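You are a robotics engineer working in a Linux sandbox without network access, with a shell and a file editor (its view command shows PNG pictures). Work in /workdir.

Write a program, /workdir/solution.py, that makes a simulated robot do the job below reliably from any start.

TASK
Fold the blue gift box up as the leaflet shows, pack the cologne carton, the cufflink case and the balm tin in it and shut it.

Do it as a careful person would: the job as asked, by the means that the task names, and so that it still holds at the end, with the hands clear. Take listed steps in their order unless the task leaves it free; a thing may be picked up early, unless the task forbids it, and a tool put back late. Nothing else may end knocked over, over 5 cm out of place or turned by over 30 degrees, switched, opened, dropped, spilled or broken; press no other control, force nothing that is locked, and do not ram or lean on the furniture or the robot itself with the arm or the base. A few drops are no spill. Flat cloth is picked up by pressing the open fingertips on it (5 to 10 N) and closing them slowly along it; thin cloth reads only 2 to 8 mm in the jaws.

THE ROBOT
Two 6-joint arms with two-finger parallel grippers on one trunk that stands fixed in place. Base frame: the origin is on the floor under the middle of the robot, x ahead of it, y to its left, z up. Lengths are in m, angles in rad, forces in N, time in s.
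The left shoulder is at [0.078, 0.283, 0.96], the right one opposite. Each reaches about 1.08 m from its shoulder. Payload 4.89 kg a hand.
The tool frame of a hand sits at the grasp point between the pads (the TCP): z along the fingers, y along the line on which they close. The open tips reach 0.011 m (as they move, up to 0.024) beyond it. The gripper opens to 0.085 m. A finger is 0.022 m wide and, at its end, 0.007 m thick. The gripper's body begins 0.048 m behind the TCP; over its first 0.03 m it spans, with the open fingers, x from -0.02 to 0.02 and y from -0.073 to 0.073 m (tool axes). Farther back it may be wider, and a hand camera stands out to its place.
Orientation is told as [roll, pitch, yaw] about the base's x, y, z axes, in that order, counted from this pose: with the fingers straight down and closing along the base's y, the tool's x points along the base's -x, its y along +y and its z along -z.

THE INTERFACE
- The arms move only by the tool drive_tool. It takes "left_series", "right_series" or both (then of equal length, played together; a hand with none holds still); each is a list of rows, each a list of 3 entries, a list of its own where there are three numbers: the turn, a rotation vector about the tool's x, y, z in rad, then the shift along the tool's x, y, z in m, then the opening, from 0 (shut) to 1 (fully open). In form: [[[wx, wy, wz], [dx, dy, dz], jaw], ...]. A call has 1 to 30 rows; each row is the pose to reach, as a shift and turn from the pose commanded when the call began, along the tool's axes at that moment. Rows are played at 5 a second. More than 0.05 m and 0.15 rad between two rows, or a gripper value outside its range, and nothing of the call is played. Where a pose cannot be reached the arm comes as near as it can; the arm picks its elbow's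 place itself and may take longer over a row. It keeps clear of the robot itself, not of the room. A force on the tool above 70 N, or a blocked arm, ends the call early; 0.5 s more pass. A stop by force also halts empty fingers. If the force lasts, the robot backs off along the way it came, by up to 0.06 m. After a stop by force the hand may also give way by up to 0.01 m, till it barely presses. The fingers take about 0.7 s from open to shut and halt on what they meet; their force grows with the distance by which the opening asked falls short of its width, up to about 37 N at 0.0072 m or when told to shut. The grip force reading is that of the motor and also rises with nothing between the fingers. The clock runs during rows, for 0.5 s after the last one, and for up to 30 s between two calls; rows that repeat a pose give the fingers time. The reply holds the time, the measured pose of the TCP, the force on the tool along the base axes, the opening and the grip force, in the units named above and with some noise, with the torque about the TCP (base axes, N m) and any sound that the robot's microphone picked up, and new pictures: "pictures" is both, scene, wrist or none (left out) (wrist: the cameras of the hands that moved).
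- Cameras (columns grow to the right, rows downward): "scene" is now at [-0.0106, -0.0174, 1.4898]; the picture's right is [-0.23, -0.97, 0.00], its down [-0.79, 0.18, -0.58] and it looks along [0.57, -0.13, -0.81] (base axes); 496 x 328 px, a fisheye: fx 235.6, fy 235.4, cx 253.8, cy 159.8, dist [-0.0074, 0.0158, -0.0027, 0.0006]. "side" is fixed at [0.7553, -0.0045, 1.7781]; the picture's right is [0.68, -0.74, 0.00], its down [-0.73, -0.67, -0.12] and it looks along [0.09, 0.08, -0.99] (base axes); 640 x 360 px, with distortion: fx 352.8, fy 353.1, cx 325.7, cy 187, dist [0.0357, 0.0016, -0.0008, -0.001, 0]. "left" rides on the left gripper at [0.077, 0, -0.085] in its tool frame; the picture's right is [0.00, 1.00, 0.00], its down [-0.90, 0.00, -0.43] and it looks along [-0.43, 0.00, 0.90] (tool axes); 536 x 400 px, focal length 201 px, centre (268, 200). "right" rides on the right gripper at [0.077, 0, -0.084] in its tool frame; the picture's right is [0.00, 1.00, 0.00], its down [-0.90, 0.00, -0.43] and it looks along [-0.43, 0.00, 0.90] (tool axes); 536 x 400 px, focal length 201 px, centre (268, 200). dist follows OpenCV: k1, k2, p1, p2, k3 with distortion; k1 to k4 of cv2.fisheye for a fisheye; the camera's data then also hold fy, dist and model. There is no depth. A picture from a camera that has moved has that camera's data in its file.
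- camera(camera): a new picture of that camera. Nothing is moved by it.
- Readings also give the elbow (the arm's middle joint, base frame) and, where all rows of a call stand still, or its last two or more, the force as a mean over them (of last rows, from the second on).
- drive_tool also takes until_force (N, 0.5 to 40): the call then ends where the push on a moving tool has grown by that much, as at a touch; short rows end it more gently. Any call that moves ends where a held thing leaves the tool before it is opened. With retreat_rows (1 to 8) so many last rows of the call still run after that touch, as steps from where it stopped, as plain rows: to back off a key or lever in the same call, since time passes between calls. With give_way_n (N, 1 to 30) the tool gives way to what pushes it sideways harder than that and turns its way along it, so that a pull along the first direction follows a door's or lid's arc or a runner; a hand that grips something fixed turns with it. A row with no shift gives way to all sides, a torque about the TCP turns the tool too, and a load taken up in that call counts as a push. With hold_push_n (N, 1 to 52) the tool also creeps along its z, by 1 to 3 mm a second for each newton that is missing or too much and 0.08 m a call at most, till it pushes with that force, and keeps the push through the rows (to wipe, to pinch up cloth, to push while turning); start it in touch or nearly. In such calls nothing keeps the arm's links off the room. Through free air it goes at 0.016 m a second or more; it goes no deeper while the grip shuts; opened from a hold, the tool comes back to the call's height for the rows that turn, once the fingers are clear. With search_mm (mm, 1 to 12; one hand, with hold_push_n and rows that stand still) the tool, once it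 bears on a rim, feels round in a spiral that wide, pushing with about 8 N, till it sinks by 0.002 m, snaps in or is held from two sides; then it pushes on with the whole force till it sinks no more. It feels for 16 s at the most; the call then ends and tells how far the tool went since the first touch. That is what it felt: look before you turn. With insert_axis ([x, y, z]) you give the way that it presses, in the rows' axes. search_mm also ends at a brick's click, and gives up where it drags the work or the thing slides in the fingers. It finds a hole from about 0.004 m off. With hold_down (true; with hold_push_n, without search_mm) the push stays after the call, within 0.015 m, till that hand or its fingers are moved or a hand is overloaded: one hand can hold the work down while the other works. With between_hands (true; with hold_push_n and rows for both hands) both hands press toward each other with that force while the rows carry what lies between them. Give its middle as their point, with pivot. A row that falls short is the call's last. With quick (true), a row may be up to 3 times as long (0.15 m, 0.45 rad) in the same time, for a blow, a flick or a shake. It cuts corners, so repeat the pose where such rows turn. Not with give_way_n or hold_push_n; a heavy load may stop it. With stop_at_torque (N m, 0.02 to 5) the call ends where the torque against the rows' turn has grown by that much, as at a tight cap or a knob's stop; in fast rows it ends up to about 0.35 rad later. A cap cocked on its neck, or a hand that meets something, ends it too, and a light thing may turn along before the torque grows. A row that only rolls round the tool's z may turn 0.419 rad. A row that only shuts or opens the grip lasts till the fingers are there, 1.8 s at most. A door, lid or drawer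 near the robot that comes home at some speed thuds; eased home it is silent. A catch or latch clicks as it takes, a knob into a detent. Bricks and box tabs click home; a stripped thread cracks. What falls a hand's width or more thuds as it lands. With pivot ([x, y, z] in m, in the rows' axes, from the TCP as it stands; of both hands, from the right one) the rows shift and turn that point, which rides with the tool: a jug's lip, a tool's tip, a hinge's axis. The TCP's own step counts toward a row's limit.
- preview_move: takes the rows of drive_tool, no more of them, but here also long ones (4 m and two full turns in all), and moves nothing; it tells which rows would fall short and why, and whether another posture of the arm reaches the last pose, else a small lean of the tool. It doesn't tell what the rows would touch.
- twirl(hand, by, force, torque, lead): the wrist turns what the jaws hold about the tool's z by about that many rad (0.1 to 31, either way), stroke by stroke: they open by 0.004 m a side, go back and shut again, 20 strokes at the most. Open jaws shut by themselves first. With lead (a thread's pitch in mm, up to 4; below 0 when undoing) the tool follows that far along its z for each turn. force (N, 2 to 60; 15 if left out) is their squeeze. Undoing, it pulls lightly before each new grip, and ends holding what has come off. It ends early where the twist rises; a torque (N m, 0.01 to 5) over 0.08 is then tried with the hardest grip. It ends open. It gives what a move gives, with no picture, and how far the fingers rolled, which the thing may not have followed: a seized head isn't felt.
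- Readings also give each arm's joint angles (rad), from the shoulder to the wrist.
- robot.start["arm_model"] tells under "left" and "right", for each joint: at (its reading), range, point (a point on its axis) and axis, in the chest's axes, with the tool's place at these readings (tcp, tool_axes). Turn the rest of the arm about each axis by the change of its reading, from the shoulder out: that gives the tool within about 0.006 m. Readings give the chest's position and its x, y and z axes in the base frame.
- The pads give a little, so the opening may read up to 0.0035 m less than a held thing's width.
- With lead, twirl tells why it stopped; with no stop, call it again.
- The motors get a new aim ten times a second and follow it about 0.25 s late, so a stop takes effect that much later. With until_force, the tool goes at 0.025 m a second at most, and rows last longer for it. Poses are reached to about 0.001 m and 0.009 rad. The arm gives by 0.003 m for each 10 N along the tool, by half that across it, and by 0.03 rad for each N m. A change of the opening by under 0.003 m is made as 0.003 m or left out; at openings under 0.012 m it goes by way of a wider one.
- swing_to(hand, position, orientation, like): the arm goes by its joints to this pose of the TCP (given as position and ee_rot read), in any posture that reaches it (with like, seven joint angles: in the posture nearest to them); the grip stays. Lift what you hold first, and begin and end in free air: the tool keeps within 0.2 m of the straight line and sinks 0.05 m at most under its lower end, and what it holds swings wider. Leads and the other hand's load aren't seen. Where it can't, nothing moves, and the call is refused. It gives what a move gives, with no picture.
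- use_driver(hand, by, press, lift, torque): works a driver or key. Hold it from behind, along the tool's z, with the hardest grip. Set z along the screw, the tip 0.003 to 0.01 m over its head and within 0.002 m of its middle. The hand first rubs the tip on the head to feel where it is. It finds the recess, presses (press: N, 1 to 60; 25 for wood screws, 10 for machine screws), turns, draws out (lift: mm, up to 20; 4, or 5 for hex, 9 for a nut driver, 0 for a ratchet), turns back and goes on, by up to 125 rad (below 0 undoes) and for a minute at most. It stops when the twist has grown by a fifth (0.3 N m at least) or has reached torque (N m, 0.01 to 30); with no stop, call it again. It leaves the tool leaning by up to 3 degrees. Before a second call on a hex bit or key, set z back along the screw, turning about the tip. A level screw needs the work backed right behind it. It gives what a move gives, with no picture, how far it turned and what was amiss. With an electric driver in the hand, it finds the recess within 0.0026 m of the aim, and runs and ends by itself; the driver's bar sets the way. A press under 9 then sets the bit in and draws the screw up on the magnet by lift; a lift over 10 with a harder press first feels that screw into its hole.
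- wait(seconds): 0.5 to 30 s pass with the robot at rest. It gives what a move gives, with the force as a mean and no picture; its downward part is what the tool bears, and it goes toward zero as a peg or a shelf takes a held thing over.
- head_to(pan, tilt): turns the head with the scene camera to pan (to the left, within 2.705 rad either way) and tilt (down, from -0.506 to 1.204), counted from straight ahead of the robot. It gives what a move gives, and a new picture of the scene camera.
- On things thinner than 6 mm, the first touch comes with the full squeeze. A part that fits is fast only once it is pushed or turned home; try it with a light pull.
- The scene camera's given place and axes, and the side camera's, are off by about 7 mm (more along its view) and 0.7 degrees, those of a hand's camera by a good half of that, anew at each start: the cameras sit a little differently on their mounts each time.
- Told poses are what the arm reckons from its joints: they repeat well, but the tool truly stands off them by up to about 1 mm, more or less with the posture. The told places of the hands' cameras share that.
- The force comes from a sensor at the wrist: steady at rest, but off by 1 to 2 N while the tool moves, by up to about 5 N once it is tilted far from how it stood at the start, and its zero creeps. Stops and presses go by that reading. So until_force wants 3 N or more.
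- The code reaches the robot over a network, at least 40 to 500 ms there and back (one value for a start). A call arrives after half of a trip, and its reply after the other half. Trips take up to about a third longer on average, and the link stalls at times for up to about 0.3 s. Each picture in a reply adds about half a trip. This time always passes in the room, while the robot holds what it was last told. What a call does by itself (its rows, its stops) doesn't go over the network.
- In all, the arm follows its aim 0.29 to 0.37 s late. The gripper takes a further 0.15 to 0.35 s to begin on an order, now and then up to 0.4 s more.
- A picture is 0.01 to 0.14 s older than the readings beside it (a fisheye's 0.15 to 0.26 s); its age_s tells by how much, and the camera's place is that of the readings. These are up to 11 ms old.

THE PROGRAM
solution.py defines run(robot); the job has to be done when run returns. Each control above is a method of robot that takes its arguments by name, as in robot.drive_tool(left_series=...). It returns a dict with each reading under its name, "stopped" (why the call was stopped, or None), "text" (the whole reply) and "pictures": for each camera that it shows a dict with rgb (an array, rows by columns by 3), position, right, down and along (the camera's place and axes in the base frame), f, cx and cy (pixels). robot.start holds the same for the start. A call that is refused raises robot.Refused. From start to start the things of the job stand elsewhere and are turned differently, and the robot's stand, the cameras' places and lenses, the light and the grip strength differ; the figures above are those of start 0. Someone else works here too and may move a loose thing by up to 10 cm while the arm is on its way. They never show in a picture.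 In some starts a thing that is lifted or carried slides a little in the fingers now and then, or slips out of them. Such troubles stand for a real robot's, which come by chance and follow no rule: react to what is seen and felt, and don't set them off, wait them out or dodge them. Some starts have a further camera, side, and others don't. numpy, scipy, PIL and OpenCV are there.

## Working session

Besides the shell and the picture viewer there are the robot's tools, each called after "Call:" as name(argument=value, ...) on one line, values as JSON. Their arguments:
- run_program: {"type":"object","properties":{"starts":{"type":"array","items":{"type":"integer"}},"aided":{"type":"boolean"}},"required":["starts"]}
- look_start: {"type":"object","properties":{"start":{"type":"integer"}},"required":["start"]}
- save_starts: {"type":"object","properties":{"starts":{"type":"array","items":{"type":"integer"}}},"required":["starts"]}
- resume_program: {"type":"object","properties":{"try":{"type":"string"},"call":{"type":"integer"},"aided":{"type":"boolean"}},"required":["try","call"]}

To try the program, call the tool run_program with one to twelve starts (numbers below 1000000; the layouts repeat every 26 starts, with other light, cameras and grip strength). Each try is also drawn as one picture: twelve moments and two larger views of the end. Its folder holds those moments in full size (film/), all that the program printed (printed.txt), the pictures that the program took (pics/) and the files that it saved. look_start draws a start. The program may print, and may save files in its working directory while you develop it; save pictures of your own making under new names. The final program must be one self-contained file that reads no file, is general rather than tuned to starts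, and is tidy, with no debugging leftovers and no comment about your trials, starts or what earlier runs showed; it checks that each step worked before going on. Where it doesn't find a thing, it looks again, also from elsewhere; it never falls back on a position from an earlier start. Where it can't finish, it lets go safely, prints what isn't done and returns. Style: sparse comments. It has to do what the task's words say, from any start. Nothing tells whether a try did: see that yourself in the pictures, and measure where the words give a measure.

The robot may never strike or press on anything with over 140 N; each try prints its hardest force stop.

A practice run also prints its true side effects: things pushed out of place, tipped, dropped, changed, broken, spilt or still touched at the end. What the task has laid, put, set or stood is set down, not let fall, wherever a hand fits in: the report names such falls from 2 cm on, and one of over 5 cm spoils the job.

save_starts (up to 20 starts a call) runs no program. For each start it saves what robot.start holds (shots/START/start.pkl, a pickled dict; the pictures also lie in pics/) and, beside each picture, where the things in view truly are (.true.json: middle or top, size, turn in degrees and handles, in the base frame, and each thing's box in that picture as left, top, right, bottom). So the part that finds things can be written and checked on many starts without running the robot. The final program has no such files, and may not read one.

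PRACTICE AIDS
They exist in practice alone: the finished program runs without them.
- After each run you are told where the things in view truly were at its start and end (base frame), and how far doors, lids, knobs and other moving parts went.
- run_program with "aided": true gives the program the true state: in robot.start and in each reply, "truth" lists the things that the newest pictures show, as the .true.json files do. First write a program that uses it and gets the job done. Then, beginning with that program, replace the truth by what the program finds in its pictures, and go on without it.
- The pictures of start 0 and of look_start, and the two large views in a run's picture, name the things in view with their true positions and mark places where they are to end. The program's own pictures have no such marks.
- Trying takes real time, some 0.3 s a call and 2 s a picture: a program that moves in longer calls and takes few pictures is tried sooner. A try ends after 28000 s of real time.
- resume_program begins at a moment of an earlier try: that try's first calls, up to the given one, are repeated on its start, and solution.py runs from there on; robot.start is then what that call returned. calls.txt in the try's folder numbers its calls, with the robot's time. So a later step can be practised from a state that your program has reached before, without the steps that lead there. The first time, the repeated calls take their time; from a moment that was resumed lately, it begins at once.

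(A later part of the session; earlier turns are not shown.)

Call:
run_program(starts=[0,2,4,22,7,12,16,19], aided=true)

```text
start 0: the program ran to its end; ended at 481 s after 212 calls; force stops 3, the hardest at 72 N; side effects: gift box left front ear is still touched; picture: runs/051_start0/film.png
truly, at the start (base frame, m): blue gift box middle [0.809, 0.103, 0.741], turned -8.0 degrees; cologne carton middle [0.99, 0.021, 0.751], turned -3.0 degrees; blue gift box inside top [0.809, 0.105, 0.743], turned -8.0 degrees; cufflink case middle [0.535, -0.058, 0.751], turned -31.0 degrees; balm tin middle [1.02, 0.122, 0.75], turned 142.0 degrees; gift box leaflet middle [0.794, 0.528, 0.873], turned 8.0 degrees; blue gift box left lid wing middle [0.728, 0.295, 0.741], turned to 0.0 degrees (shut 90.0, open 0.0); blue gift box lid flap middle [0.844, 0.358, 0.741], turned to -0.0 degrees (shut 90.0, open 0.0); blue gift box lid middle [0.833, 0.278, 0.741], turned to -0.0 degrees (shut 90.0, open 0.0); blue gift box left back ear middle [0.705, 0.208, 0.741], turned to 0.0 degrees (shut 90.0, open 0.0); blue gift box back wall middle [0.822, 0.193, 0.741], turned to -0.0 degrees (shut 90.0, open 0.0); blue gift box right lid wing middle [0.939, 0.266, 0.741], turned to 0.0 degrees (shut 90.0, open 0.0); blue gift box left side middle [0.692, 0.119, 0.741], turned to -0.0 degrees (shut 90.0, open 0.0); blue gift box right back ear middle [0.938, 0.176, 0.741], turned to 0.0 degrees (shut 90.0, open 0.0); blue gift box left front ear middle [0.68, 0.03, 0.741], turned to -0.0 degrees (shut 90.0, open 0.0); blue gift box inner wall middle [0.789, -0.046, 0.741], turned to -0.0 degrees (shut 90.0, open 0.0)
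truly, at the end (base frame, m): blue gift box middle [0.703, 0.02, 0.743], turned -6.0 degrees; cologne carton middle [0.553, 0.307, 0.751], turned -3.0 degrees; blue gift box inside top [0.703, 0.022, 0.745], turned -6.0 degrees; cufflink case middle [0.533, 0.167, 0.751], turned -30.0 degrees; balm tin middle [0.915, 0.136, 0.75], turned 142.0 degrees; blue gift box back wall middle [0.712, 0.111, 0.745], turned to -0.9 degrees (shut 90.0, open 0.0); blue gift box left front ear middle [0.587, -0.056, 0.765], turned to -24.3 degrees (shut 90.0, open 0.0); blue gift box left side middle [0.608, 0.03, 0.77], turned to 81.9 degrees (shut 90.0, open 0.0); blue gift box right back ear middle [0.819, 0.091, 0.773], turned to -37.4 degrees (shut 90.0, open 0.0); blue gift box right side middle [0.792, 0.01, 0.77], turned to 93.7 degrees (shut 90.0, open 0.0); blue gift box left back ear middle [0.599, 0.115, 0.769], turned to -37.7 degrees (shut 90.0, open 0.0); blue gift box lid middle [0.722, 0.196, 0.746], turned to -0.1 degrees (shut 90.0, open 0.0); blue gift box front wall middle [0.693, -0.07, 0.741], turned to 1.5 degrees (shut 90.0, open 0.0); blue gift box wall top middle [0.69, -0.1, 0.742], turned to -0.0 degrees (shut 90.0, open 0.0); blue gift box inner wall middle [0.686, -0.129, 0.742], turned to -0.0 degrees (shut 90.0, open 0.0); blue gift box left lid wing middle [0.616, 0.21, 0.746], turned to 0.0 degrees (shut 90.0, open 0.0)
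truly, parts that move: blue gift box left lid wing turns from 90 (shut) to 0 (open) degrees: 0 at the start, 0 to 0 on the way, 0 at the end; blue gift box lid flap turns from 90 (shut) to 0 (open) degrees: -0 at the start, -0 to -0 on the way, 0 at the end; blue gift box lid turns from 90 (shut) to 0 (open) degrees: -0 at the start, -0.2 to -0 on the way, -0.1 at the end; blue gift box left back ear turns from 90 (shut) to 0 (open) degrees: 0 at the start, -66.4 to 0.4 on the way, -37.7 at the end; blue gift box back wall turns from 90 (shut) to 0 (open) degrees: -0 at the start, -1.3 to -0 on the way, -0.9 at the end; blue gift box right lid wing turns from 90 (shut) to 0 (open) degrees: 0 at the start, 0 to 0 on the way, 0 at the end; blue gift box left side turns from 90 (shut) to 0 (open) degrees: -0 at the start, -0 to 157.1 on the way, 81.9 at the end; blue gift box right back ear turns from 90 (shut) to 0 (open) degrees: 0 at the start, -66.5 to 0 on the way, -37.4 at the end
FAILED Trouble('the right hand was held up on its way')

start 2: the program ran to its end; ended at 392 s after 162 calls; force stops 3, the hardest at 72 N; side effects: none; picture: runs/051_start2/film.png
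truly, at the start (base frame, m): blue gift box middle [0.792, -0.008, 0.741], turned -4.0 degrees; cologne carton middle [1.035, -0.075, 0.751], turned 159.0 degrees; blue gift box inside top [0.792, -0.007, 0.743], turned -4.0 degrees; cufflink case middle [0.601, 0.131, 0.751], turned 122.0 degrees; balm tin middle [1.078, 0.152, 0.75], turned 167.0 degrees; blue gift box left lid wing middle [0.7, 0.179, 0.741], turned to 0.0 degrees (shut 90.0, open 0.0); blue gift box left back ear middle [0.682, 0.091, 0.741], turned to 0.0 degrees (shut 90.0, open 0.0); blue gift box lid flap middle [0.812, 0.248, 0.741], turned to -0.0 degrees (shut 90.0, open 0.0); gift box leaflet middle [0.766, 0.524, 0.873], turned 8.0 degrees; blue gift box lid middle [0.806, 0.167, 0.741], turned to -0.0 degrees (shut 90.0, open 0.0); blue gift box left front ear middle [0.668, -0.089, 0.741], turned to -0.0 degrees (shut 90.0, open 0.0); blue gift box back wall middle [0.799, 0.082, 0.741], turned to -0.0 degrees (shut 90.0, open 0.0); blue gift box left side middle [0.674, 0.001, 0.741], turned to -0.0 degrees (shut 90.0, open 0.0); blue gift box inner wall middle [0.781, -0.158, 0.741], turned to -0.0 degrees (shut 90.0, open 0.0); blue gift box wall top middle [0.783, -0.129, 0.741], turned to -0.0 degrees (shut 90.0, open 0.0); blue gift box front wall middle [0.785, -0.099, 0.741], turned to -0.0 degrees (shut 90.0, open 0.0)
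truly, at the end (base frame, m): blue gift box middle [0.716, -0.023, 0.744], turned -5.0 degrees; cologne carton middle [0.93, 0.225, 0.751], turned 159.0 degrees; blue gift box inside top [0.717, -0.022, 0.745], turned -5.0 degrees; cufflink case middle [0.584, 0.279, 0.751], turned 122.0 degrees; balm tin middle [0.9, 0.092, 0.75], turned 167.0 degrees; blue gift box back wall middle [0.724, 0.067, 0.747], turned to -1.1 degrees (shut 90.0, open 0.0); blue gift box left front ear middle [0.602, -0.102, 0.765], turned to -26.3 degrees (shut 90.0, open 0.0); blue gift box left side middle [0.622, -0.016, 0.77], turned to 83.5 degrees (shut 90.0, open 0.0); blue gift box right back ear middle [0.831, 0.05, 0.775], turned to -38.1 degrees (shut 90.0, open 0.0); blue gift box right side middle [0.806, -0.032, 0.77], turned to 93.8 degrees (shut 90.0, open 0.0); blue gift box left back ear middle [0.611, 0.069, 0.771], turned to -37.6 degrees (shut 90.0, open 0.0); blue gift box lid middle [0.731, 0.152, 0.748], turned to -0.3 degrees (shut 90.0, open 0.0); blue gift box front wall middle [0.709, -0.114, 0.741], turned to 2.1 degrees (shut 90.0, open 0.0); blue gift box wall top middle [0.706, -0.144, 0.742], turned to -0.0 degrees (shut 90.0, open 0.0); blue gift box inner wall middle [0.704, -0.173, 0.742], turned to -0.0 degrees (shut 90.0, open 0.0); blue gift box left lid wing middle [0.625, 0.164, 0.748], turned to 0.0 degrees (shut 90.0, open 0.0)
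truly, parts that move: blue gift box left lid wing turns from 90 (shut) to 0 (open) degrees: 0 at the start, 0 to 0 on the way, 0 at the end; blue gift box left back ear turns from 90 (shut) to 0 (open) degrees: 0 at the start, -66.9 to 0 on the way, -37.6 at the end; blue gift box lid flap turns from 90 (shut) to 0 (open) degrees: -0 at the start, -0 to -0 on the way, 0 at the end; blue gift box lid turns from 90 (shut) to 0 (open) degrees: -0 at the start, -0.4 to -0 on the way, -0.3 at the end; blue gift box left front ear turns from 90 (shut) to 0 (open) degrees: -0 at the start, -60.8 to -0 on the way, -26.3 at the end; blue gift box back wall turns from 90 (shut) to 0 (open) degrees: -0 at the start, -1.5 to -0 on the way, -1.1 at the end; blue gift box left side turns from 90 (shut) to 0 (open) degrees: -0 at the start, -0 to 157.3 on the way, 83.5 at the end; blue gift box inner wall turns from 90 (shut) to 0 (open) degrees: -0 at the start, -0 to -0 on the way, -0 at the end
FAILED Trouble('the right hand was held up on its way')

start 4: the program ran to its end; ended at 1403 s after 582 calls; force stops 0; side effects: none; picture: runs/051_start4/film.png
truly, at the start (base frame, m): blue gift box middle [0.765, 0.006, 0.741], turned -149.0 degrees; cologne carton middle [1.005, 0.074, 0.751], turned -26.0 degrees; blue gift box inside top [0.766, 0.004, 0.743], turned -149.0 degrees; cufflink case middle [0.59, -0.146, 0.751], turned 113.0 degrees; balm tin middle [1.042, -0.036, 0.75], turned 156.0 degrees; blue gift box inner wall middle [0.689, 0.135, 0.741], turned to -0.0 degrees (shut 90.0, open 0.0); blue gift box right front ear middle [0.617, 0.023, 0.741], turned to -0.0 degrees (shut 90.0, open 0.0); blue gift box right lid wing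 middle [0.764, -0.203, 0.741], turned to 0.0 degrees (shut 90.0, open 0.0); blue gift box wall top middle [0.703, 0.11, 0.741], turned to -0.0 degrees (shut 90.0, open 0.0); blue gift box right back ear middle [0.709, -0.132, 0.741], turned to 0.0 degrees (shut 90.0, open 0.0); blue gift box front wall middle [0.719, 0.084, 0.741], turned to -0.0 degrees (shut 90.0, open 0.0); blue gift box right side middle [0.663, -0.054, 0.741], turned to -0.0 degrees (shut 90.0, open 0.0); blue gift box lid middle [0.854, -0.146, 0.741], turned to 0.0 degrees (shut 90.0, open 0.0); blue gift box lid flap middle [0.895, -0.216, 0.741], turned to -0.0 degrees (shut 90.0, open 0.0); blue gift box back wall middle [0.811, -0.072, 0.741], turned to -0.0 degrees (shut 90.0, open 0.0); blue gift box left front ear middle [0.821, 0.143, 0.741], turned to -0.0 degrees (shut 90.0, open 0.0)
truly, at the end (base frame, m): blue gift box middle [0.666, -0.027, 0.742], turned -148.0 degrees; cologne carton middle [0.899, 0.059, 0.751], turned -26.0 degrees; blue gift box inside top [0.667, -0.029, 0.743], turned -148.0 degrees; cufflink case middle [0.9, 0.168, 0.751], turned 114.0 degrees; balm tin middle [0.922, -0.17, 0.75], turned 157.0 degrees; blue gift box right back ear middle [0.62, -0.156, 0.769], turned to -36.7 degrees (shut 90.0, open 0.0); blue gift box right front ear middle [0.53, -0.013, 0.769], turned to -34.3 degrees (shut 90.0, open 0.0); blue gift box left front ear middle [0.688, 0.057, 0.77], turned to 92.8 degrees (shut 90.0, open 0.0); blue gift box wall top middle [0.601, 0.075, 0.742], turned to 0.7 degrees (shut 90.0, open 0.0); blue gift box inner wall middle [0.586, 0.099, 0.742], turned to 0.1 degrees (shut 90.0, open 0.0); blue gift box front wall middle [0.617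, 0.049, 0.742], turned to 0.0 degrees (shut 90.0, open 0.0); blue gift box right lid wing middle [0.672, -0.236, 0.742], turned to 0.0 degrees (shut 90.0, open 0.0); blue gift box lid middle [0.76, -0.176, 0.742], turned to -0.0 degrees (shut 90.0, open 0.0); blue gift box back wall middle [0.714, -0.104, 0.742], turned to -0.0 degrees (shut 90.0, open 0.0); blue gift box right side middle [0.59, -0.076, 0.768], turned to 92.7 degrees (shut 90.0, open 0.0); blue gift box lid flap middle [0.803, -0.245, 0.742], turned to 0.1 degrees (shut 90.0, open 0.0)
truly, parts that move: blue gift box inner wall turns from 90 (shut) to 0 (open) degrees: -0 at the start, -0 to 0.2 on the way, 0.1 at the end; blue gift box right front ear turns from 90 (shut) to 0 (open) degrees: -0 at the start, -62.1 to 0.1 on the way, -34.3 at the end; blue gift box right lid wing turns from 90 (shut) to 0 (open) degrees: 0 at the start, 0 to 0 on the way, 0 at the end; blue gift box wall top turns from 90 (shut) to 0 (open) degrees: -0 at the start, -0 to 0.8 on the way, 0.7 at the end; blue gift box right back ear turns from 90 (shut) to 0 (open) degrees: 0 at the start, -65.8 to 0.2 on the way, -36.7 at the end; blue gift box front wall turns from 90 (shut) to 0 (open) degrees: -0 at the start, -0 to 1 on the way, 0 at the end; blue gift box right side turns from 90 (shut) to 0 (open) degrees: -0 at the start, -0 to 156.9 on the way, 92.7 at the end; blue gift box lid turns from 90 (shut) to 0 (open) degrees: 0 at the start, -0.1 to 0 on the way, -0 at the end
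FAILED Trouble('no room could be made for folding')

start 22: the program ran to its end; ended at 1000 s after 463 calls; force stops 0; side effects: none; picture: runs/051_start22/film.png
truly, at the start (base frame, m): blue gift box middle [0.661, -0.351, 0.741], turned -26.0 degrees; cologne carton middle [0.718, -0.58, 0.751], turned -5.0 degrees; blue gift box inside top [0.662, -0.35, 0.743], turned -26.0 degrees; cufflink case middle [0.428, -0.293, 0.751], turned 171.0 degrees; balm tin middle [0.734, -0.739, 0.75], turned -144.0 degrees; blue gift box left lid wing middle [0.642, -0.144, 0.741], turned to 0.0 degrees (shut 90.0, open 0.0); blue gift box left front ear middle [0.516, -0.382, 0.741], turned to -0.0 degrees (shut 90.0, open 0.0); blue gift box left back ear middle [0.593, -0.219, 0.741], turned to 0.0 degrees (shut 90.0, open 0.0); blue gift box inner wall middle [0.596, -0.487, 0.741], turned to -0.0 degrees (shut 90.0, open 0.0); blue gift box wall top middle [0.609, -0.46, 0.741], turned to -0.0 degrees (shut 90.0, open 0.0); blue gift box left side middle [0.554, -0.3, 0.741], turned to -0.0 degrees (shut 90.0, open 0.0); blue gift box front wall middle [0.622, -0.433, 0.741], turned to -0.0 degrees (shut 90.0, open 0.0); blue gift box lid flap middle [0.772, -0.119, 0.741], turned to -0.0 degrees (shut 90.0, open 0.0); blue gift box lid middle [0.737, -0.192, 0.741], turned to -0.0 degrees (shut 90.0, open 0.0); blue gift box back wall middle [0.7, -0.269, 0.741], turned to -0.0 degrees (shut 90.0, open 0.0); blue gift box right front ear middle [0.729, -0.483, 0.741], turned to -0.0 degrees (shut 90.0, open 0.0)
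truly, at the end (base frame, m): blue gift box middle [0.641, -0.288, 0.742], turned 8.0 degrees; cologne carton middle [0.718, -0.58, 0.751], turned -5.0 degrees; blue gift box inside top [0.64, -0.286, 0.743], turned 8.0 degrees; cufflink case middle [0.428, -0.293, 0.751], turned 171.0 degrees; balm tin middle [0.734, -0.739, 0.75], turned -144.0 degrees; blue gift box lid middle [0.616, -0.114, 0.742], turned to -0.0 degrees (shut 90.0, open 0.0); blue gift box front wall middle [0.653, -0.378, 0.742], turned to 0.0 degrees (shut 90.0, open 0.0); blue gift box right front ear middle [0.77, -0.361, 0.742], turned to 0.0 degrees (shut 90.0, open 0.0); blue gift box wall top middle [0.657, -0.408, 0.742], turned to -0.0 degrees (shut 90.0, open 0.0); blue gift box lid flap middle [0.605, -0.033, 0.741], turned to 0.0 degrees (shut 90.0, open 0.0); blue gift box inner wall middle [0.661, -0.437, 0.742], turned to -0.0 degrees (shut 90.0, open 0.0); blue gift box back wall middle [0.628, -0.198, 0.742], turned to 0.0 degrees (shut 90.0, open 0.0); blue gift box right lid wing middle [0.722, -0.096, 0.741], turned to -0.0 degrees (shut 90.0, open 0.0); blue gift box right side middle [0.758, -0.272, 0.741], turned to -0.0 degrees (shut 90.0, open 0.0); blue gift box left lid wing middle [0.511, -0.125, 0.742], turned to 0.0 degrees (shut 90.0, open 0.0); blue gift box right back ear middle [0.745, -0.183, 0.742], turned to 0.0 degrees (shut 90.0, open 0.0)
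truly, parts that move: blue gift box left lid wing turns from 90 (shut) to 0 (open) degrees: 0 at the start, 0 to 0 on the way, 0 at the end; blue gift box left front ear turns from 90 (shut) to 0 (open) degrees: -0 at the start, -0 to 0.1 on the way, 0.1 at the end; blue gift box left back ear turns from 90 (shut) to 0 (open) degrees: 0 at the start, 0 to 0.1 on the way, 0.1 at the end; blue gift box inner wall turns from 90 (shut) to 0 (open) degrees: -0 at the start, -0 to -0 on the way, -0 at the end; blue gift box wall top turns from 90 (shut) to 0 (open) degrees: -0 at the start, -0 to -0 on the way, -0 at the end; blue gift box left side turns from 90 (shut) to 0 (open) degrees: -0 at the start, -0 to -0 on the way, -0 at the end; blue gift box front wall turns from 90 (shut) to 0 (open) degrees: -0 at the start, -0 to -0 on the way, 0 at the end; blue gift box lid flap turns from 90 (shut) to 0 (open) degrees: -0 at the start, -0 to -0 on the way, 0 at the end
FAILED Trouble('no room could be made for folding')

start 7: the program ran to its end; ended at 263 s after 106 calls; force stops 3, the hardest at 72 N; side effects: none; picture: runs/051_start7/film.png
truly, at the start (base frame, m): blue gift box middle [0.59, 0.036, 0.741], turned -38.0 degrees; cologne carton middle [0.806, -0.108, 0.751], turned 142.0 degrees; blue gift box inside top [0.591, 0.037, 0.743], turned -38.0 degrees; cufflink case middle [0.373, 0.124, 0.751], turned 40.0 degrees; balm tin middle [0.669, -0.184, 0.75], turned 22.0 degrees; blue gift box left back ear middle [0.552, 0.18, 0.741], turned to 0.0 degrees (shut 90.0, open 0.0); blue gift box left side middle [0.497, 0.109, 0.741], turned to -0.0 degrees (shut 90.0, open 0.0); blue gift box left lid wing middle [0.617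, 0.243, 0.741], turned to 0.0 degrees (shut 90.0, open 0.0); blue gift box back wall middle [0.646, 0.107, 0.741], turned to -0.0 degrees (shut 90.0, open 0.0); blue gift box right front ear middle [0.627, -0.108, 0.741], turned to -0.0 degrees (shut 90.0, open 0.0); blue gift box left front ear middle [0.441, 0.038, 0.741], turned to -0.0 degrees (shut 90.0, open 0.0); blue gift box lid middle [0.699, 0.175, 0.741], turned to -0.0 degrees (shut 90.0, open 0.0); blue gift box inner wall middle [0.497, -0.082, 0.741], turned to -0.0 degrees (shut 90.0, open 0.0); blue gift box wall top middle [0.515, -0.059, 0.741], turned to -0.0 degrees (shut 90.0, open 0.0); blue gift box front wall middle [0.534, -0.035, 0.741], turned to -0.0 degrees (shut 90.0, open 0.0); blue gift box lid flap middle [0.749, 0.238, 0.741], turned to -0.0 degrees (shut 90.0, open 0.0)
truly, at the end (base frame, m): blue gift box middle [0.6, 0.035, 0.742], turned -39.0 degrees; cologne carton middle [0.806, -0.108, 0.751], turned 142.0 degrees; blue gift box inside top [0.601, 0.036, 0.744], turned -39.0 degrees; cufflink case middle [0.373, 0.124, 0.751], turned 40.0 degrees; balm tin middle [0.669, -0.184, 0.75], turned 22.0 degrees; blue gift box back wall middle [0.657, 0.106, 0.743], turned to -0.9 degrees (shut 90.0, open 0.0); blue gift box left front ear middle [0.462, 0.032, 0.765], turned to -21.0 degrees (shut 90.0, open 0.0); blue gift box left side middle [0.525, 0.095, 0.768], turned to 79.1 degrees (shut 90.0, open 0.0); blue gift box right back ear middle [0.737, 0.032, 0.771], turned to -38.8 degrees (shut 90.0, open 0.0); blue gift box right side middle [0.67, -0.021, 0.769], turned to 94.1 degrees (shut 90.0, open 0.0); blue gift box left back ear middle [0.564, 0.171, 0.766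], turned to -37.0 degrees (shut 90.0, open 0.0); blue gift box lid middle [0.71, 0.172, 0.742], turned to -0.3 degrees (shut 90.0, open 0.0); blue gift box front wall middle [0.544, -0.036, 0.742], turned to 1.0 degrees (shut 90.0, open 0.0); blue gift box wall top middle [0.525, -0.06, 0.742], turned to -0.0 degrees (shut 90.0, open 0.0); blue gift box inner wall middle [0.507, -0.083, 0.742], turned to -0.0 degrees (shut 90.0, open 0.0); blue gift box left lid wing middle [0.629, 0.241, 0.742], turned to 0.0 degrees (shut 90.0, open 0.0)
truly, parts that move: blue gift box left back ear turns from 90 (shut) to 0 (open) degrees: 0 at the start, -66.7 to 0 on the way, -37 at the end; blue gift box left side turns from 90 (shut) to 0 (open) degrees: -0 at the start, -0 to 157.2 on the way, 79.1 at the end; blue gift box left lid wing turns from 90 (shut) to 0 (open) degrees: 0 at the start, 0 to 0 on the way, 0 at the end; blue gift box back wall turns from 90 (shut) to 0 (open) degrees: -0 at the start, -0.9 to -0 on the way, -0.9 at the end; blue gift box right front ear turns from 90 (shut) to 0 (open) degrees: -0 at the start, -63.5 to -0 on the way, -35.5 at the end; blue gift box left front ear turns from 90 (shut) to 0 (open) degrees: -0 at the start, -62.4 to -0 on the way, -21 at the end; blue gift box lid turns from 90 (shut) to 0 (open) degrees: -0 at the start, -0.3 to -0 on the way, -0.3 at the end; blue gift box inner wall turns from 90 (shut) to 0 (open) degrees: -0 at the start, -0 to -0 on the way, -0 at the end
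FAILED Trouble('the right hand was held up on its way')

start 12: the program ran to its end; ended at 394 s after 143 calls; force stops 3, the hardest at 72 N; side effects: gift box left front ear is still touched; picture: runs/051_start12/film.png
truly, at the start (base frame, m): blue gift box middle [0.681, 0.02, 0.741], turned -14.0 degrees; cologne carton middle [0.962, 0.041, 0.751], turned 48.0 degrees; blue gift box inside top [0.681, 0.021, 0.743], turned -14.0 degrees; cufflink case middle [0.48, -0.092, 0.751], turned -100.0 degrees; balm tin middle [0.924, -0.073, 0.75], turned 72.0 degrees; blue gift box left back ear middle [0.587, 0.135, 0.741], turned to 0.0 degrees (shut 90.0, open 0.0); blue gift box left lid wing middle [0.62, 0.219, 0.741], turned to 0.0 degrees (shut 90.0, open 0.0); blue gift box left side middle [0.566, 0.048, 0.741], turned to -0.0 degrees (shut 90.0, open 0.0); blue gift box inner wall middle [0.645, -0.126, 0.741], turned to -0.0 degrees (shut 90.0, open 0.0); blue gift box back wall middle [0.702, 0.108, 0.741], turned to -0.0 degrees (shut 90.0, open 0.0); blue gift box left front ear middle [0.545, -0.04, 0.741], turned to -0.0 degrees (shut 90.0, open 0.0); blue gift box wall top middle [0.652, -0.098, 0.741], turned to -0.0 degrees (shut 90.0, open 0.0); blue gift box lid middle [0.722, 0.191, 0.741], turned to -0.0 degrees (shut 90.0, open 0.0); blue gift box front wall middle [0.659, -0.069, 0.741], turned to -0.0 degrees (shut 90.0, open 0.0); blue gift box lid flap middle [0.741, 0.27, 0.741], turned to -0.0 degrees (shut 90.0, open 0.0); blue gift box right front ear middle [0.774, -0.096, 0.741], turned to -0.0 degrees (shut 90.0, open 0.0)
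truly, at the end (base frame, m): blue gift box middle [0.694, 0.021, 0.742], turned -14.0 degrees; cologne carton middle [0.901, 0.088, 0.751], turned 48.0 degrees; blue gift box inside top [0.695, 0.023, 0.743], turned -14.0 degrees; cufflink case middle [0.48, -0.092, 0.751], turned -100.0 degrees; balm tin middle [0.895, -0.087, 0.75], turned 73.0 degrees; blue gift box back wall middle [0.716, 0.109, 0.742], turned to -0.5 degrees (shut 90.0, open 0.0); blue gift box left front ear middle [0.567, -0.036, 0.765], turned to -28.1 degrees (shut 90.0, open 0.0); blue gift box left side middle [0.601, 0.044, 0.768], turned to 80.9 degrees (shut 90.0, open 0.0); blue gift box right back ear middle [0.819, 0.075, 0.77], turned to -38.4 degrees (shut 90.0, open 0.0); blue gift box right side middle [0.781, -0.001, 0.769], turned to 94.0 degrees (shut 90.0, open 0.0); blue gift box left back ear middle [0.605, 0.13, 0.766], turned to -38.4 degrees (shut 90.0, open 0.0); blue gift box lid middle [0.738, 0.192, 0.742], turned to -0.1 degrees (shut 90.0, open 0.0); blue gift box front wall middle [0.672, -0.067, 0.742], turned to 0.9 degrees (shut 90.0, open 0.0); blue gift box wall top middle [0.664, -0.096, 0.742], turned to 0.0 degrees (shut 90.0, open 0.0); blue gift box inner wall middle [0.657, -0.124, 0.742], turned to 0.0 degrees (shut 90.0, open 0.0); blue gift box right lid wing middle [0.841, 0.169, 0.742], turned to 0.0 degrees (shut 90.0, open 0.0)
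truly, parts that move: blue gift box left back ear turns from 90 (shut) to 0 (open) degrees: 0 at the start, -67.3 to 0 on the way, -38.4 at the end; blue gift box left lid wing turns from 90 (shut) to 0 (open) degrees: 0 at the start, 0 to 0 on the way, 0 at the end; blue gift box left side turns from 90 (shut) to 0 (open) degrees: -0 at the start, -0 to 157.4 on the way, 80.9 at the end; blue gift box inner wall turns from 90 (shut) to 0 (open) degrees: -0 at the start, -0 to -0 on the way, 0 at the end; blue gift box back wall turns from 90 (shut) to 0 (open) degrees: -0 at the start, -1.3 to -0 on the way, -0.5 at the end; blue gift box left front ear turns from 90 (shut) to 0 (open) degrees: -0 at the start, -63.1 to -0 on the way, -28.1 at the end; blue gift box wall top turns from 90 (shut) to 0 (open) degrees: -0 at the start, -0 to -0 on the way, 0 at the end; blue gift box lid turns from 90 (shut) to 0 (open) degrees: -0 at the start, -0.4 to -0 on the way, -0.1 at the end
FAILED Trouble('the right hand was held up on its way')

start 16: the program ran to its end; ended at 1126 s after 464 calls; force stops 1, the hardest at 71 N; side effects: gift leaflet is still touched; picture: runs/051_start16/film.png
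truly, at the start (base frame, m): blue gift box middle [0.747, 0.166, 0.741], turned 175.0 degrees; cologne carton middle [0.937, 0.05, 0.751], turned -121.0 degrees; blue gift box inside top [0.747, 0.164, 0.743], turned 175.0 degrees; cufflink case middle [0.502, 0.085, 0.751], turned 63.0 degrees; balm tin middle [0.983, -0.044, 0.75], turned 106.0 degrees; blue gift box right lid wing middle [0.626, -0.004, 0.741], turned to 0.0 degrees (shut 90.0, open 0.0); blue gift box lid flap middle [0.726, -0.09, 0.741], turned to -0.0 degrees (shut 90.0, open 0.0); blue gift box lid middle [0.732, -0.01, 0.741], turned to -0.0 degrees (shut 90.0, open 0.0); blue gift box right back ear middle [0.622, 0.086, 0.741], turned to 0.0 degrees (shut 90.0, open 0.0); blue gift box back wall middle [0.739, 0.076, 0.741], turned to -0.0 degrees (shut 90.0, open 0.0); blue gift box left lid wing middle [0.838, -0.021, 0.741], turned to 0.0 degrees (shut 90.0, open 0.0); blue gift box right front ear middle [0.637, 0.265, 0.741], turned to -0.0 degrees (shut 90.0, open 0.0); gift box leaflet middle [0.718, 0.527, 0.873], turned -19.0 degrees; blue gift box right side middle [0.629, 0.176, 0.741], turned to -0.0 degrees (shut 90.0, open 0.0); blue gift box left back ear middle [0.857, 0.067, 0.741], turned to 0.0 degrees (shut 90.0, open 0.0); blue gift box inner wall middle [0.759, 0.316, 0.741], turned to -0.0 degrees (shut 90.0, open 0.0)
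truly, at the end (base frame, m): blue gift box middle [0.711, 0.16, 0.742], turned 161.0 degrees; cologne carton middle [0.916, 0.142, 0.756], turned -145.0 degrees; blue gift box inside top [0.711, 0.158, 0.743], turned 161.0 degrees; cufflink case middle [0.508, 0.283, 0.751], turned 56.0 degrees; balm tin middle [0.862, 0.027, 0.75], turned 108.0 degrees; blue gift box left side middle [0.798, 0.129, 0.768], turned to 88.3 degrees (shut 90.0, open 0.0); blue gift box back wall middle [0.681, 0.074, 0.741], turned to -0.0 degrees (shut 90.0, open 0.0); blue gift box left back ear middle [0.791, 0.045, 0.767], turned to -43.8 degrees (shut 90.0, open 0.0); blue gift box inner wall middle [0.753, 0.279, 0.801], turned to 1.4 degrees (shut 90.0, open 0.0); blue gift box wall top middle [0.746, 0.259, 0.78], turned to 1.4 degrees (shut 90.0, open 0.0); blue gift box front wall middle [0.739, 0.239, 0.76], turned to 42.8 degrees (shut 90.0, open 0.0); blue gift box left front ear middle [0.845, 0.2, 0.767], turned to -44.0 degrees (shut 90.0, open 0.0); blue gift box right side middle [0.622, 0.191, 0.768], turned to 82.6 degrees (shut 90.0, open 0.0); blue gift box lid middle [0.653, -0.007, 0.742], turned to 0.0 degrees (shut 90.0, open 0.0); blue gift box left lid wing middle [0.753, -0.045, 0.742], turned to 0.0 degrees (shut 90.0, open 0.0); blue gift box right back ear middle [0.577, 0.118, 0.765], turned to -38.3 degrees (shut 90.0, open 0.0)
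truly, parts that move: blue gift box right lid wing turns from 90 (shut) to 0 (open) degrees: 0 at the start, 0 to 0 on the way, 0 at the end; blue gift box lid flap turns from 90 (shut) to 0 (open) degrees: -0 at the start, -0 to 0.1 on the way, 0.1 at the end; blue gift box lid turns from 90 (shut) to 0 (open) degrees: -0 at the start, -0.5 to 0.1 on the way, 0 at the end; blue gift box right back ear turns from 90 (shut) to 0 (open) degrees: 0 at the start, -68.2 to 0.1 on the way, -38.3 at the end; blue gift box back wall turns from 90 (shut) to 0 (open) degrees: -0 at the start, -1.5 to 0.1 on the way, -0 at the end; blue gift box left lid wing turns from 90 (shut) to 0 (open) degrees: 0 at the start, 0 to 0 on the way, 0 at the end; blue gift box right front ear turns from 90 (shut) to 0 (open) degrees: -0 at the start, -62.2 to 0.1 on the way, -35.2 at the end; blue gift box right side turns from 90 (shut) to 0 (open) degrees: -0 at the start, -0 to 157.7 on the way, 82.6 at the end
FAILED Trouble('the left hand was held up on its way')

start 19: the program ran to its end; ended at 1801 s after 742 calls; force stops 1, the hardest at 72 N; side effects: gift box right front ear is still touched; picture: runs/051_start19/film.png
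truly, at the start (base frame, m): blue gift box middle [0.717, 0.14, 0.741], turned -116.0 degrees; cologne carton middle [1.039, 0.084, 0.751], turned 91.0 degrees; blue gift box inside top [0.718, 0.14, 0.743], turned -116.0 degrees; cufflink case middle [0.72, -0.087, 0.751], turned 136.0 degrees; balm tin middle [1.019, -0.076, 0.75], turned -180.0 degrees; gift box leaflet middle [0.794, 0.439, 0.873], turned -15.0 degrees; blue gift box left front ear middle [0.687, 0.286, 0.741], turned to -0.0 degrees (shut 90.0, open 0.0); blue gift box wall top middle [0.608, 0.193, 0.741], turned to -0.0 degrees (shut 90.0, open 0.0); blue gift box left side middle [0.768, 0.247, 0.741], turned to -0.0 degrees (shut 90.0, open 0.0); blue gift box front wall middle [0.635, 0.18, 0.741], turned to -0.0 degrees (shut 90.0, open 0.0); blue gift box inner wall middle [0.581, 0.205, 0.741], turned to -0.0 degrees (shut 90.0, open 0.0); blue gift box right back ear middle [0.747, -0.005, 0.741], turned to 0.0 degrees (shut 90.0, open 0.0); blue gift box right side middle [0.666, 0.034, 0.741], turned to -0.0 degrees (shut 90.0, open 0.0); blue gift box left back ear middle [0.849, 0.208, 0.741], turned to 0.0 degrees (shut 90.0, open 0.0); blue gift box right lid wing middle [0.832, -0.033, 0.741], turned to 0.0 degrees (shut 90.0, open 0.0); blue gift box right front ear middle [0.584, 0.073, 0.741], turned to -0.0 degrees (shut 90.0, open 0.0)
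truly, at the end (base frame, m): blue gift box middle [0.669, 0.081, 0.742], turned -158.0 degrees; cologne carton middle [0.894, 0.068, 0.751], turned 90.0 degrees; blue gift box inside top [0.67, 0.08, 0.744], turned -158.0 degrees; cufflink case middle [0.928, 0.184, 0.751], turned 142.0 degrees; balm tin middle [0.824, 0.209, 0.75], turned 177.0 degrees; blue gift box back wall middle [0.703, -0.003, 0.743], turned to -0.9 degrees (shut 90.0, open 0.0); blue gift box right front ear middle [0.534, 0.119, 0.765], turned to -31.6 degrees (shut 90.0, open 0.0); blue gift box right side middle [0.58, 0.046, 0.769], turned to 80.7 degrees (shut 90.0, open 0.0); blue gift box right back ear middle [0.596, -0.039, 0.767], turned to -37.3 degrees (shut 90.0, open 0.0); blue gift box left side middle [0.756, 0.117, 0.769], turned to 85.0 degrees (shut 90.0, open 0.0); blue gift box lid middle [0.736, -0.082, 0.743], turned to -0.2 degrees (shut 90.0, open 0.0); blue gift box left back ear middle [0.804, 0.046, 0.768], turned to -37.4 degrees (shut 90.0, open 0.0); blue gift box left front ear middle [0.706, 0.162, 0.771], turned to 91.5 degrees (shut 90.0, open 0.0); blue gift box front wall middle [0.635, 0.165, 0.742], turned to 1.0 degrees (shut 90.0, open 0.0); blue gift box wall top middle [0.623, 0.193, 0.742], turned to 0.7 degrees (shut 90.0, open 0.0); blue gift box inner wall middle [0.612, 0.22, 0.742], turned to 0.1 degrees (shut 90.0, open 0.0)
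truly, parts that move: blue gift box left front ear turns from 90 (shut) to 0 (open) degrees: -0 at the start, -62.4 to 154.8 on the way, 91.5 at the end; blue gift box wall top turns from 90 (shut) to 0 (open) degrees: -0 at the start, -0 to 0.8 on the way, 0.7 at the end; blue gift box left side turns from 90 (shut) to 0 (open) degrees: -0 at the start, -0 to 157.2 on the way, 85 at the end; blue gift box front wall turns from 90 (shut) to 0 (open) degrees: -0 at the start, -0 to 1 on the way, 1 at the end; blue gift box inner wall turns from 90 (shut) to 0 (open) degrees: -0 at the start, -0 to 0.1 on the way, 0.1 at the end; blue gift box right back ear turns from 90 (shut) to 0 (open) degrees: 0 at the start, -66.6 to 0 on the way, -37.3 at the end; blue gift box right side turns from 90 (shut) to 0 (open) degrees: -0 at the start, -0 to 157.2 on the way, 80.7 at the end; blue gift box left back ear turns from 90 (shut) to 0 (open) degrees: 0 at the start, -66.7 to 0.1 on the way, -37.4 at the end
FAILED Trouble('the left hand was held up on its way')
```

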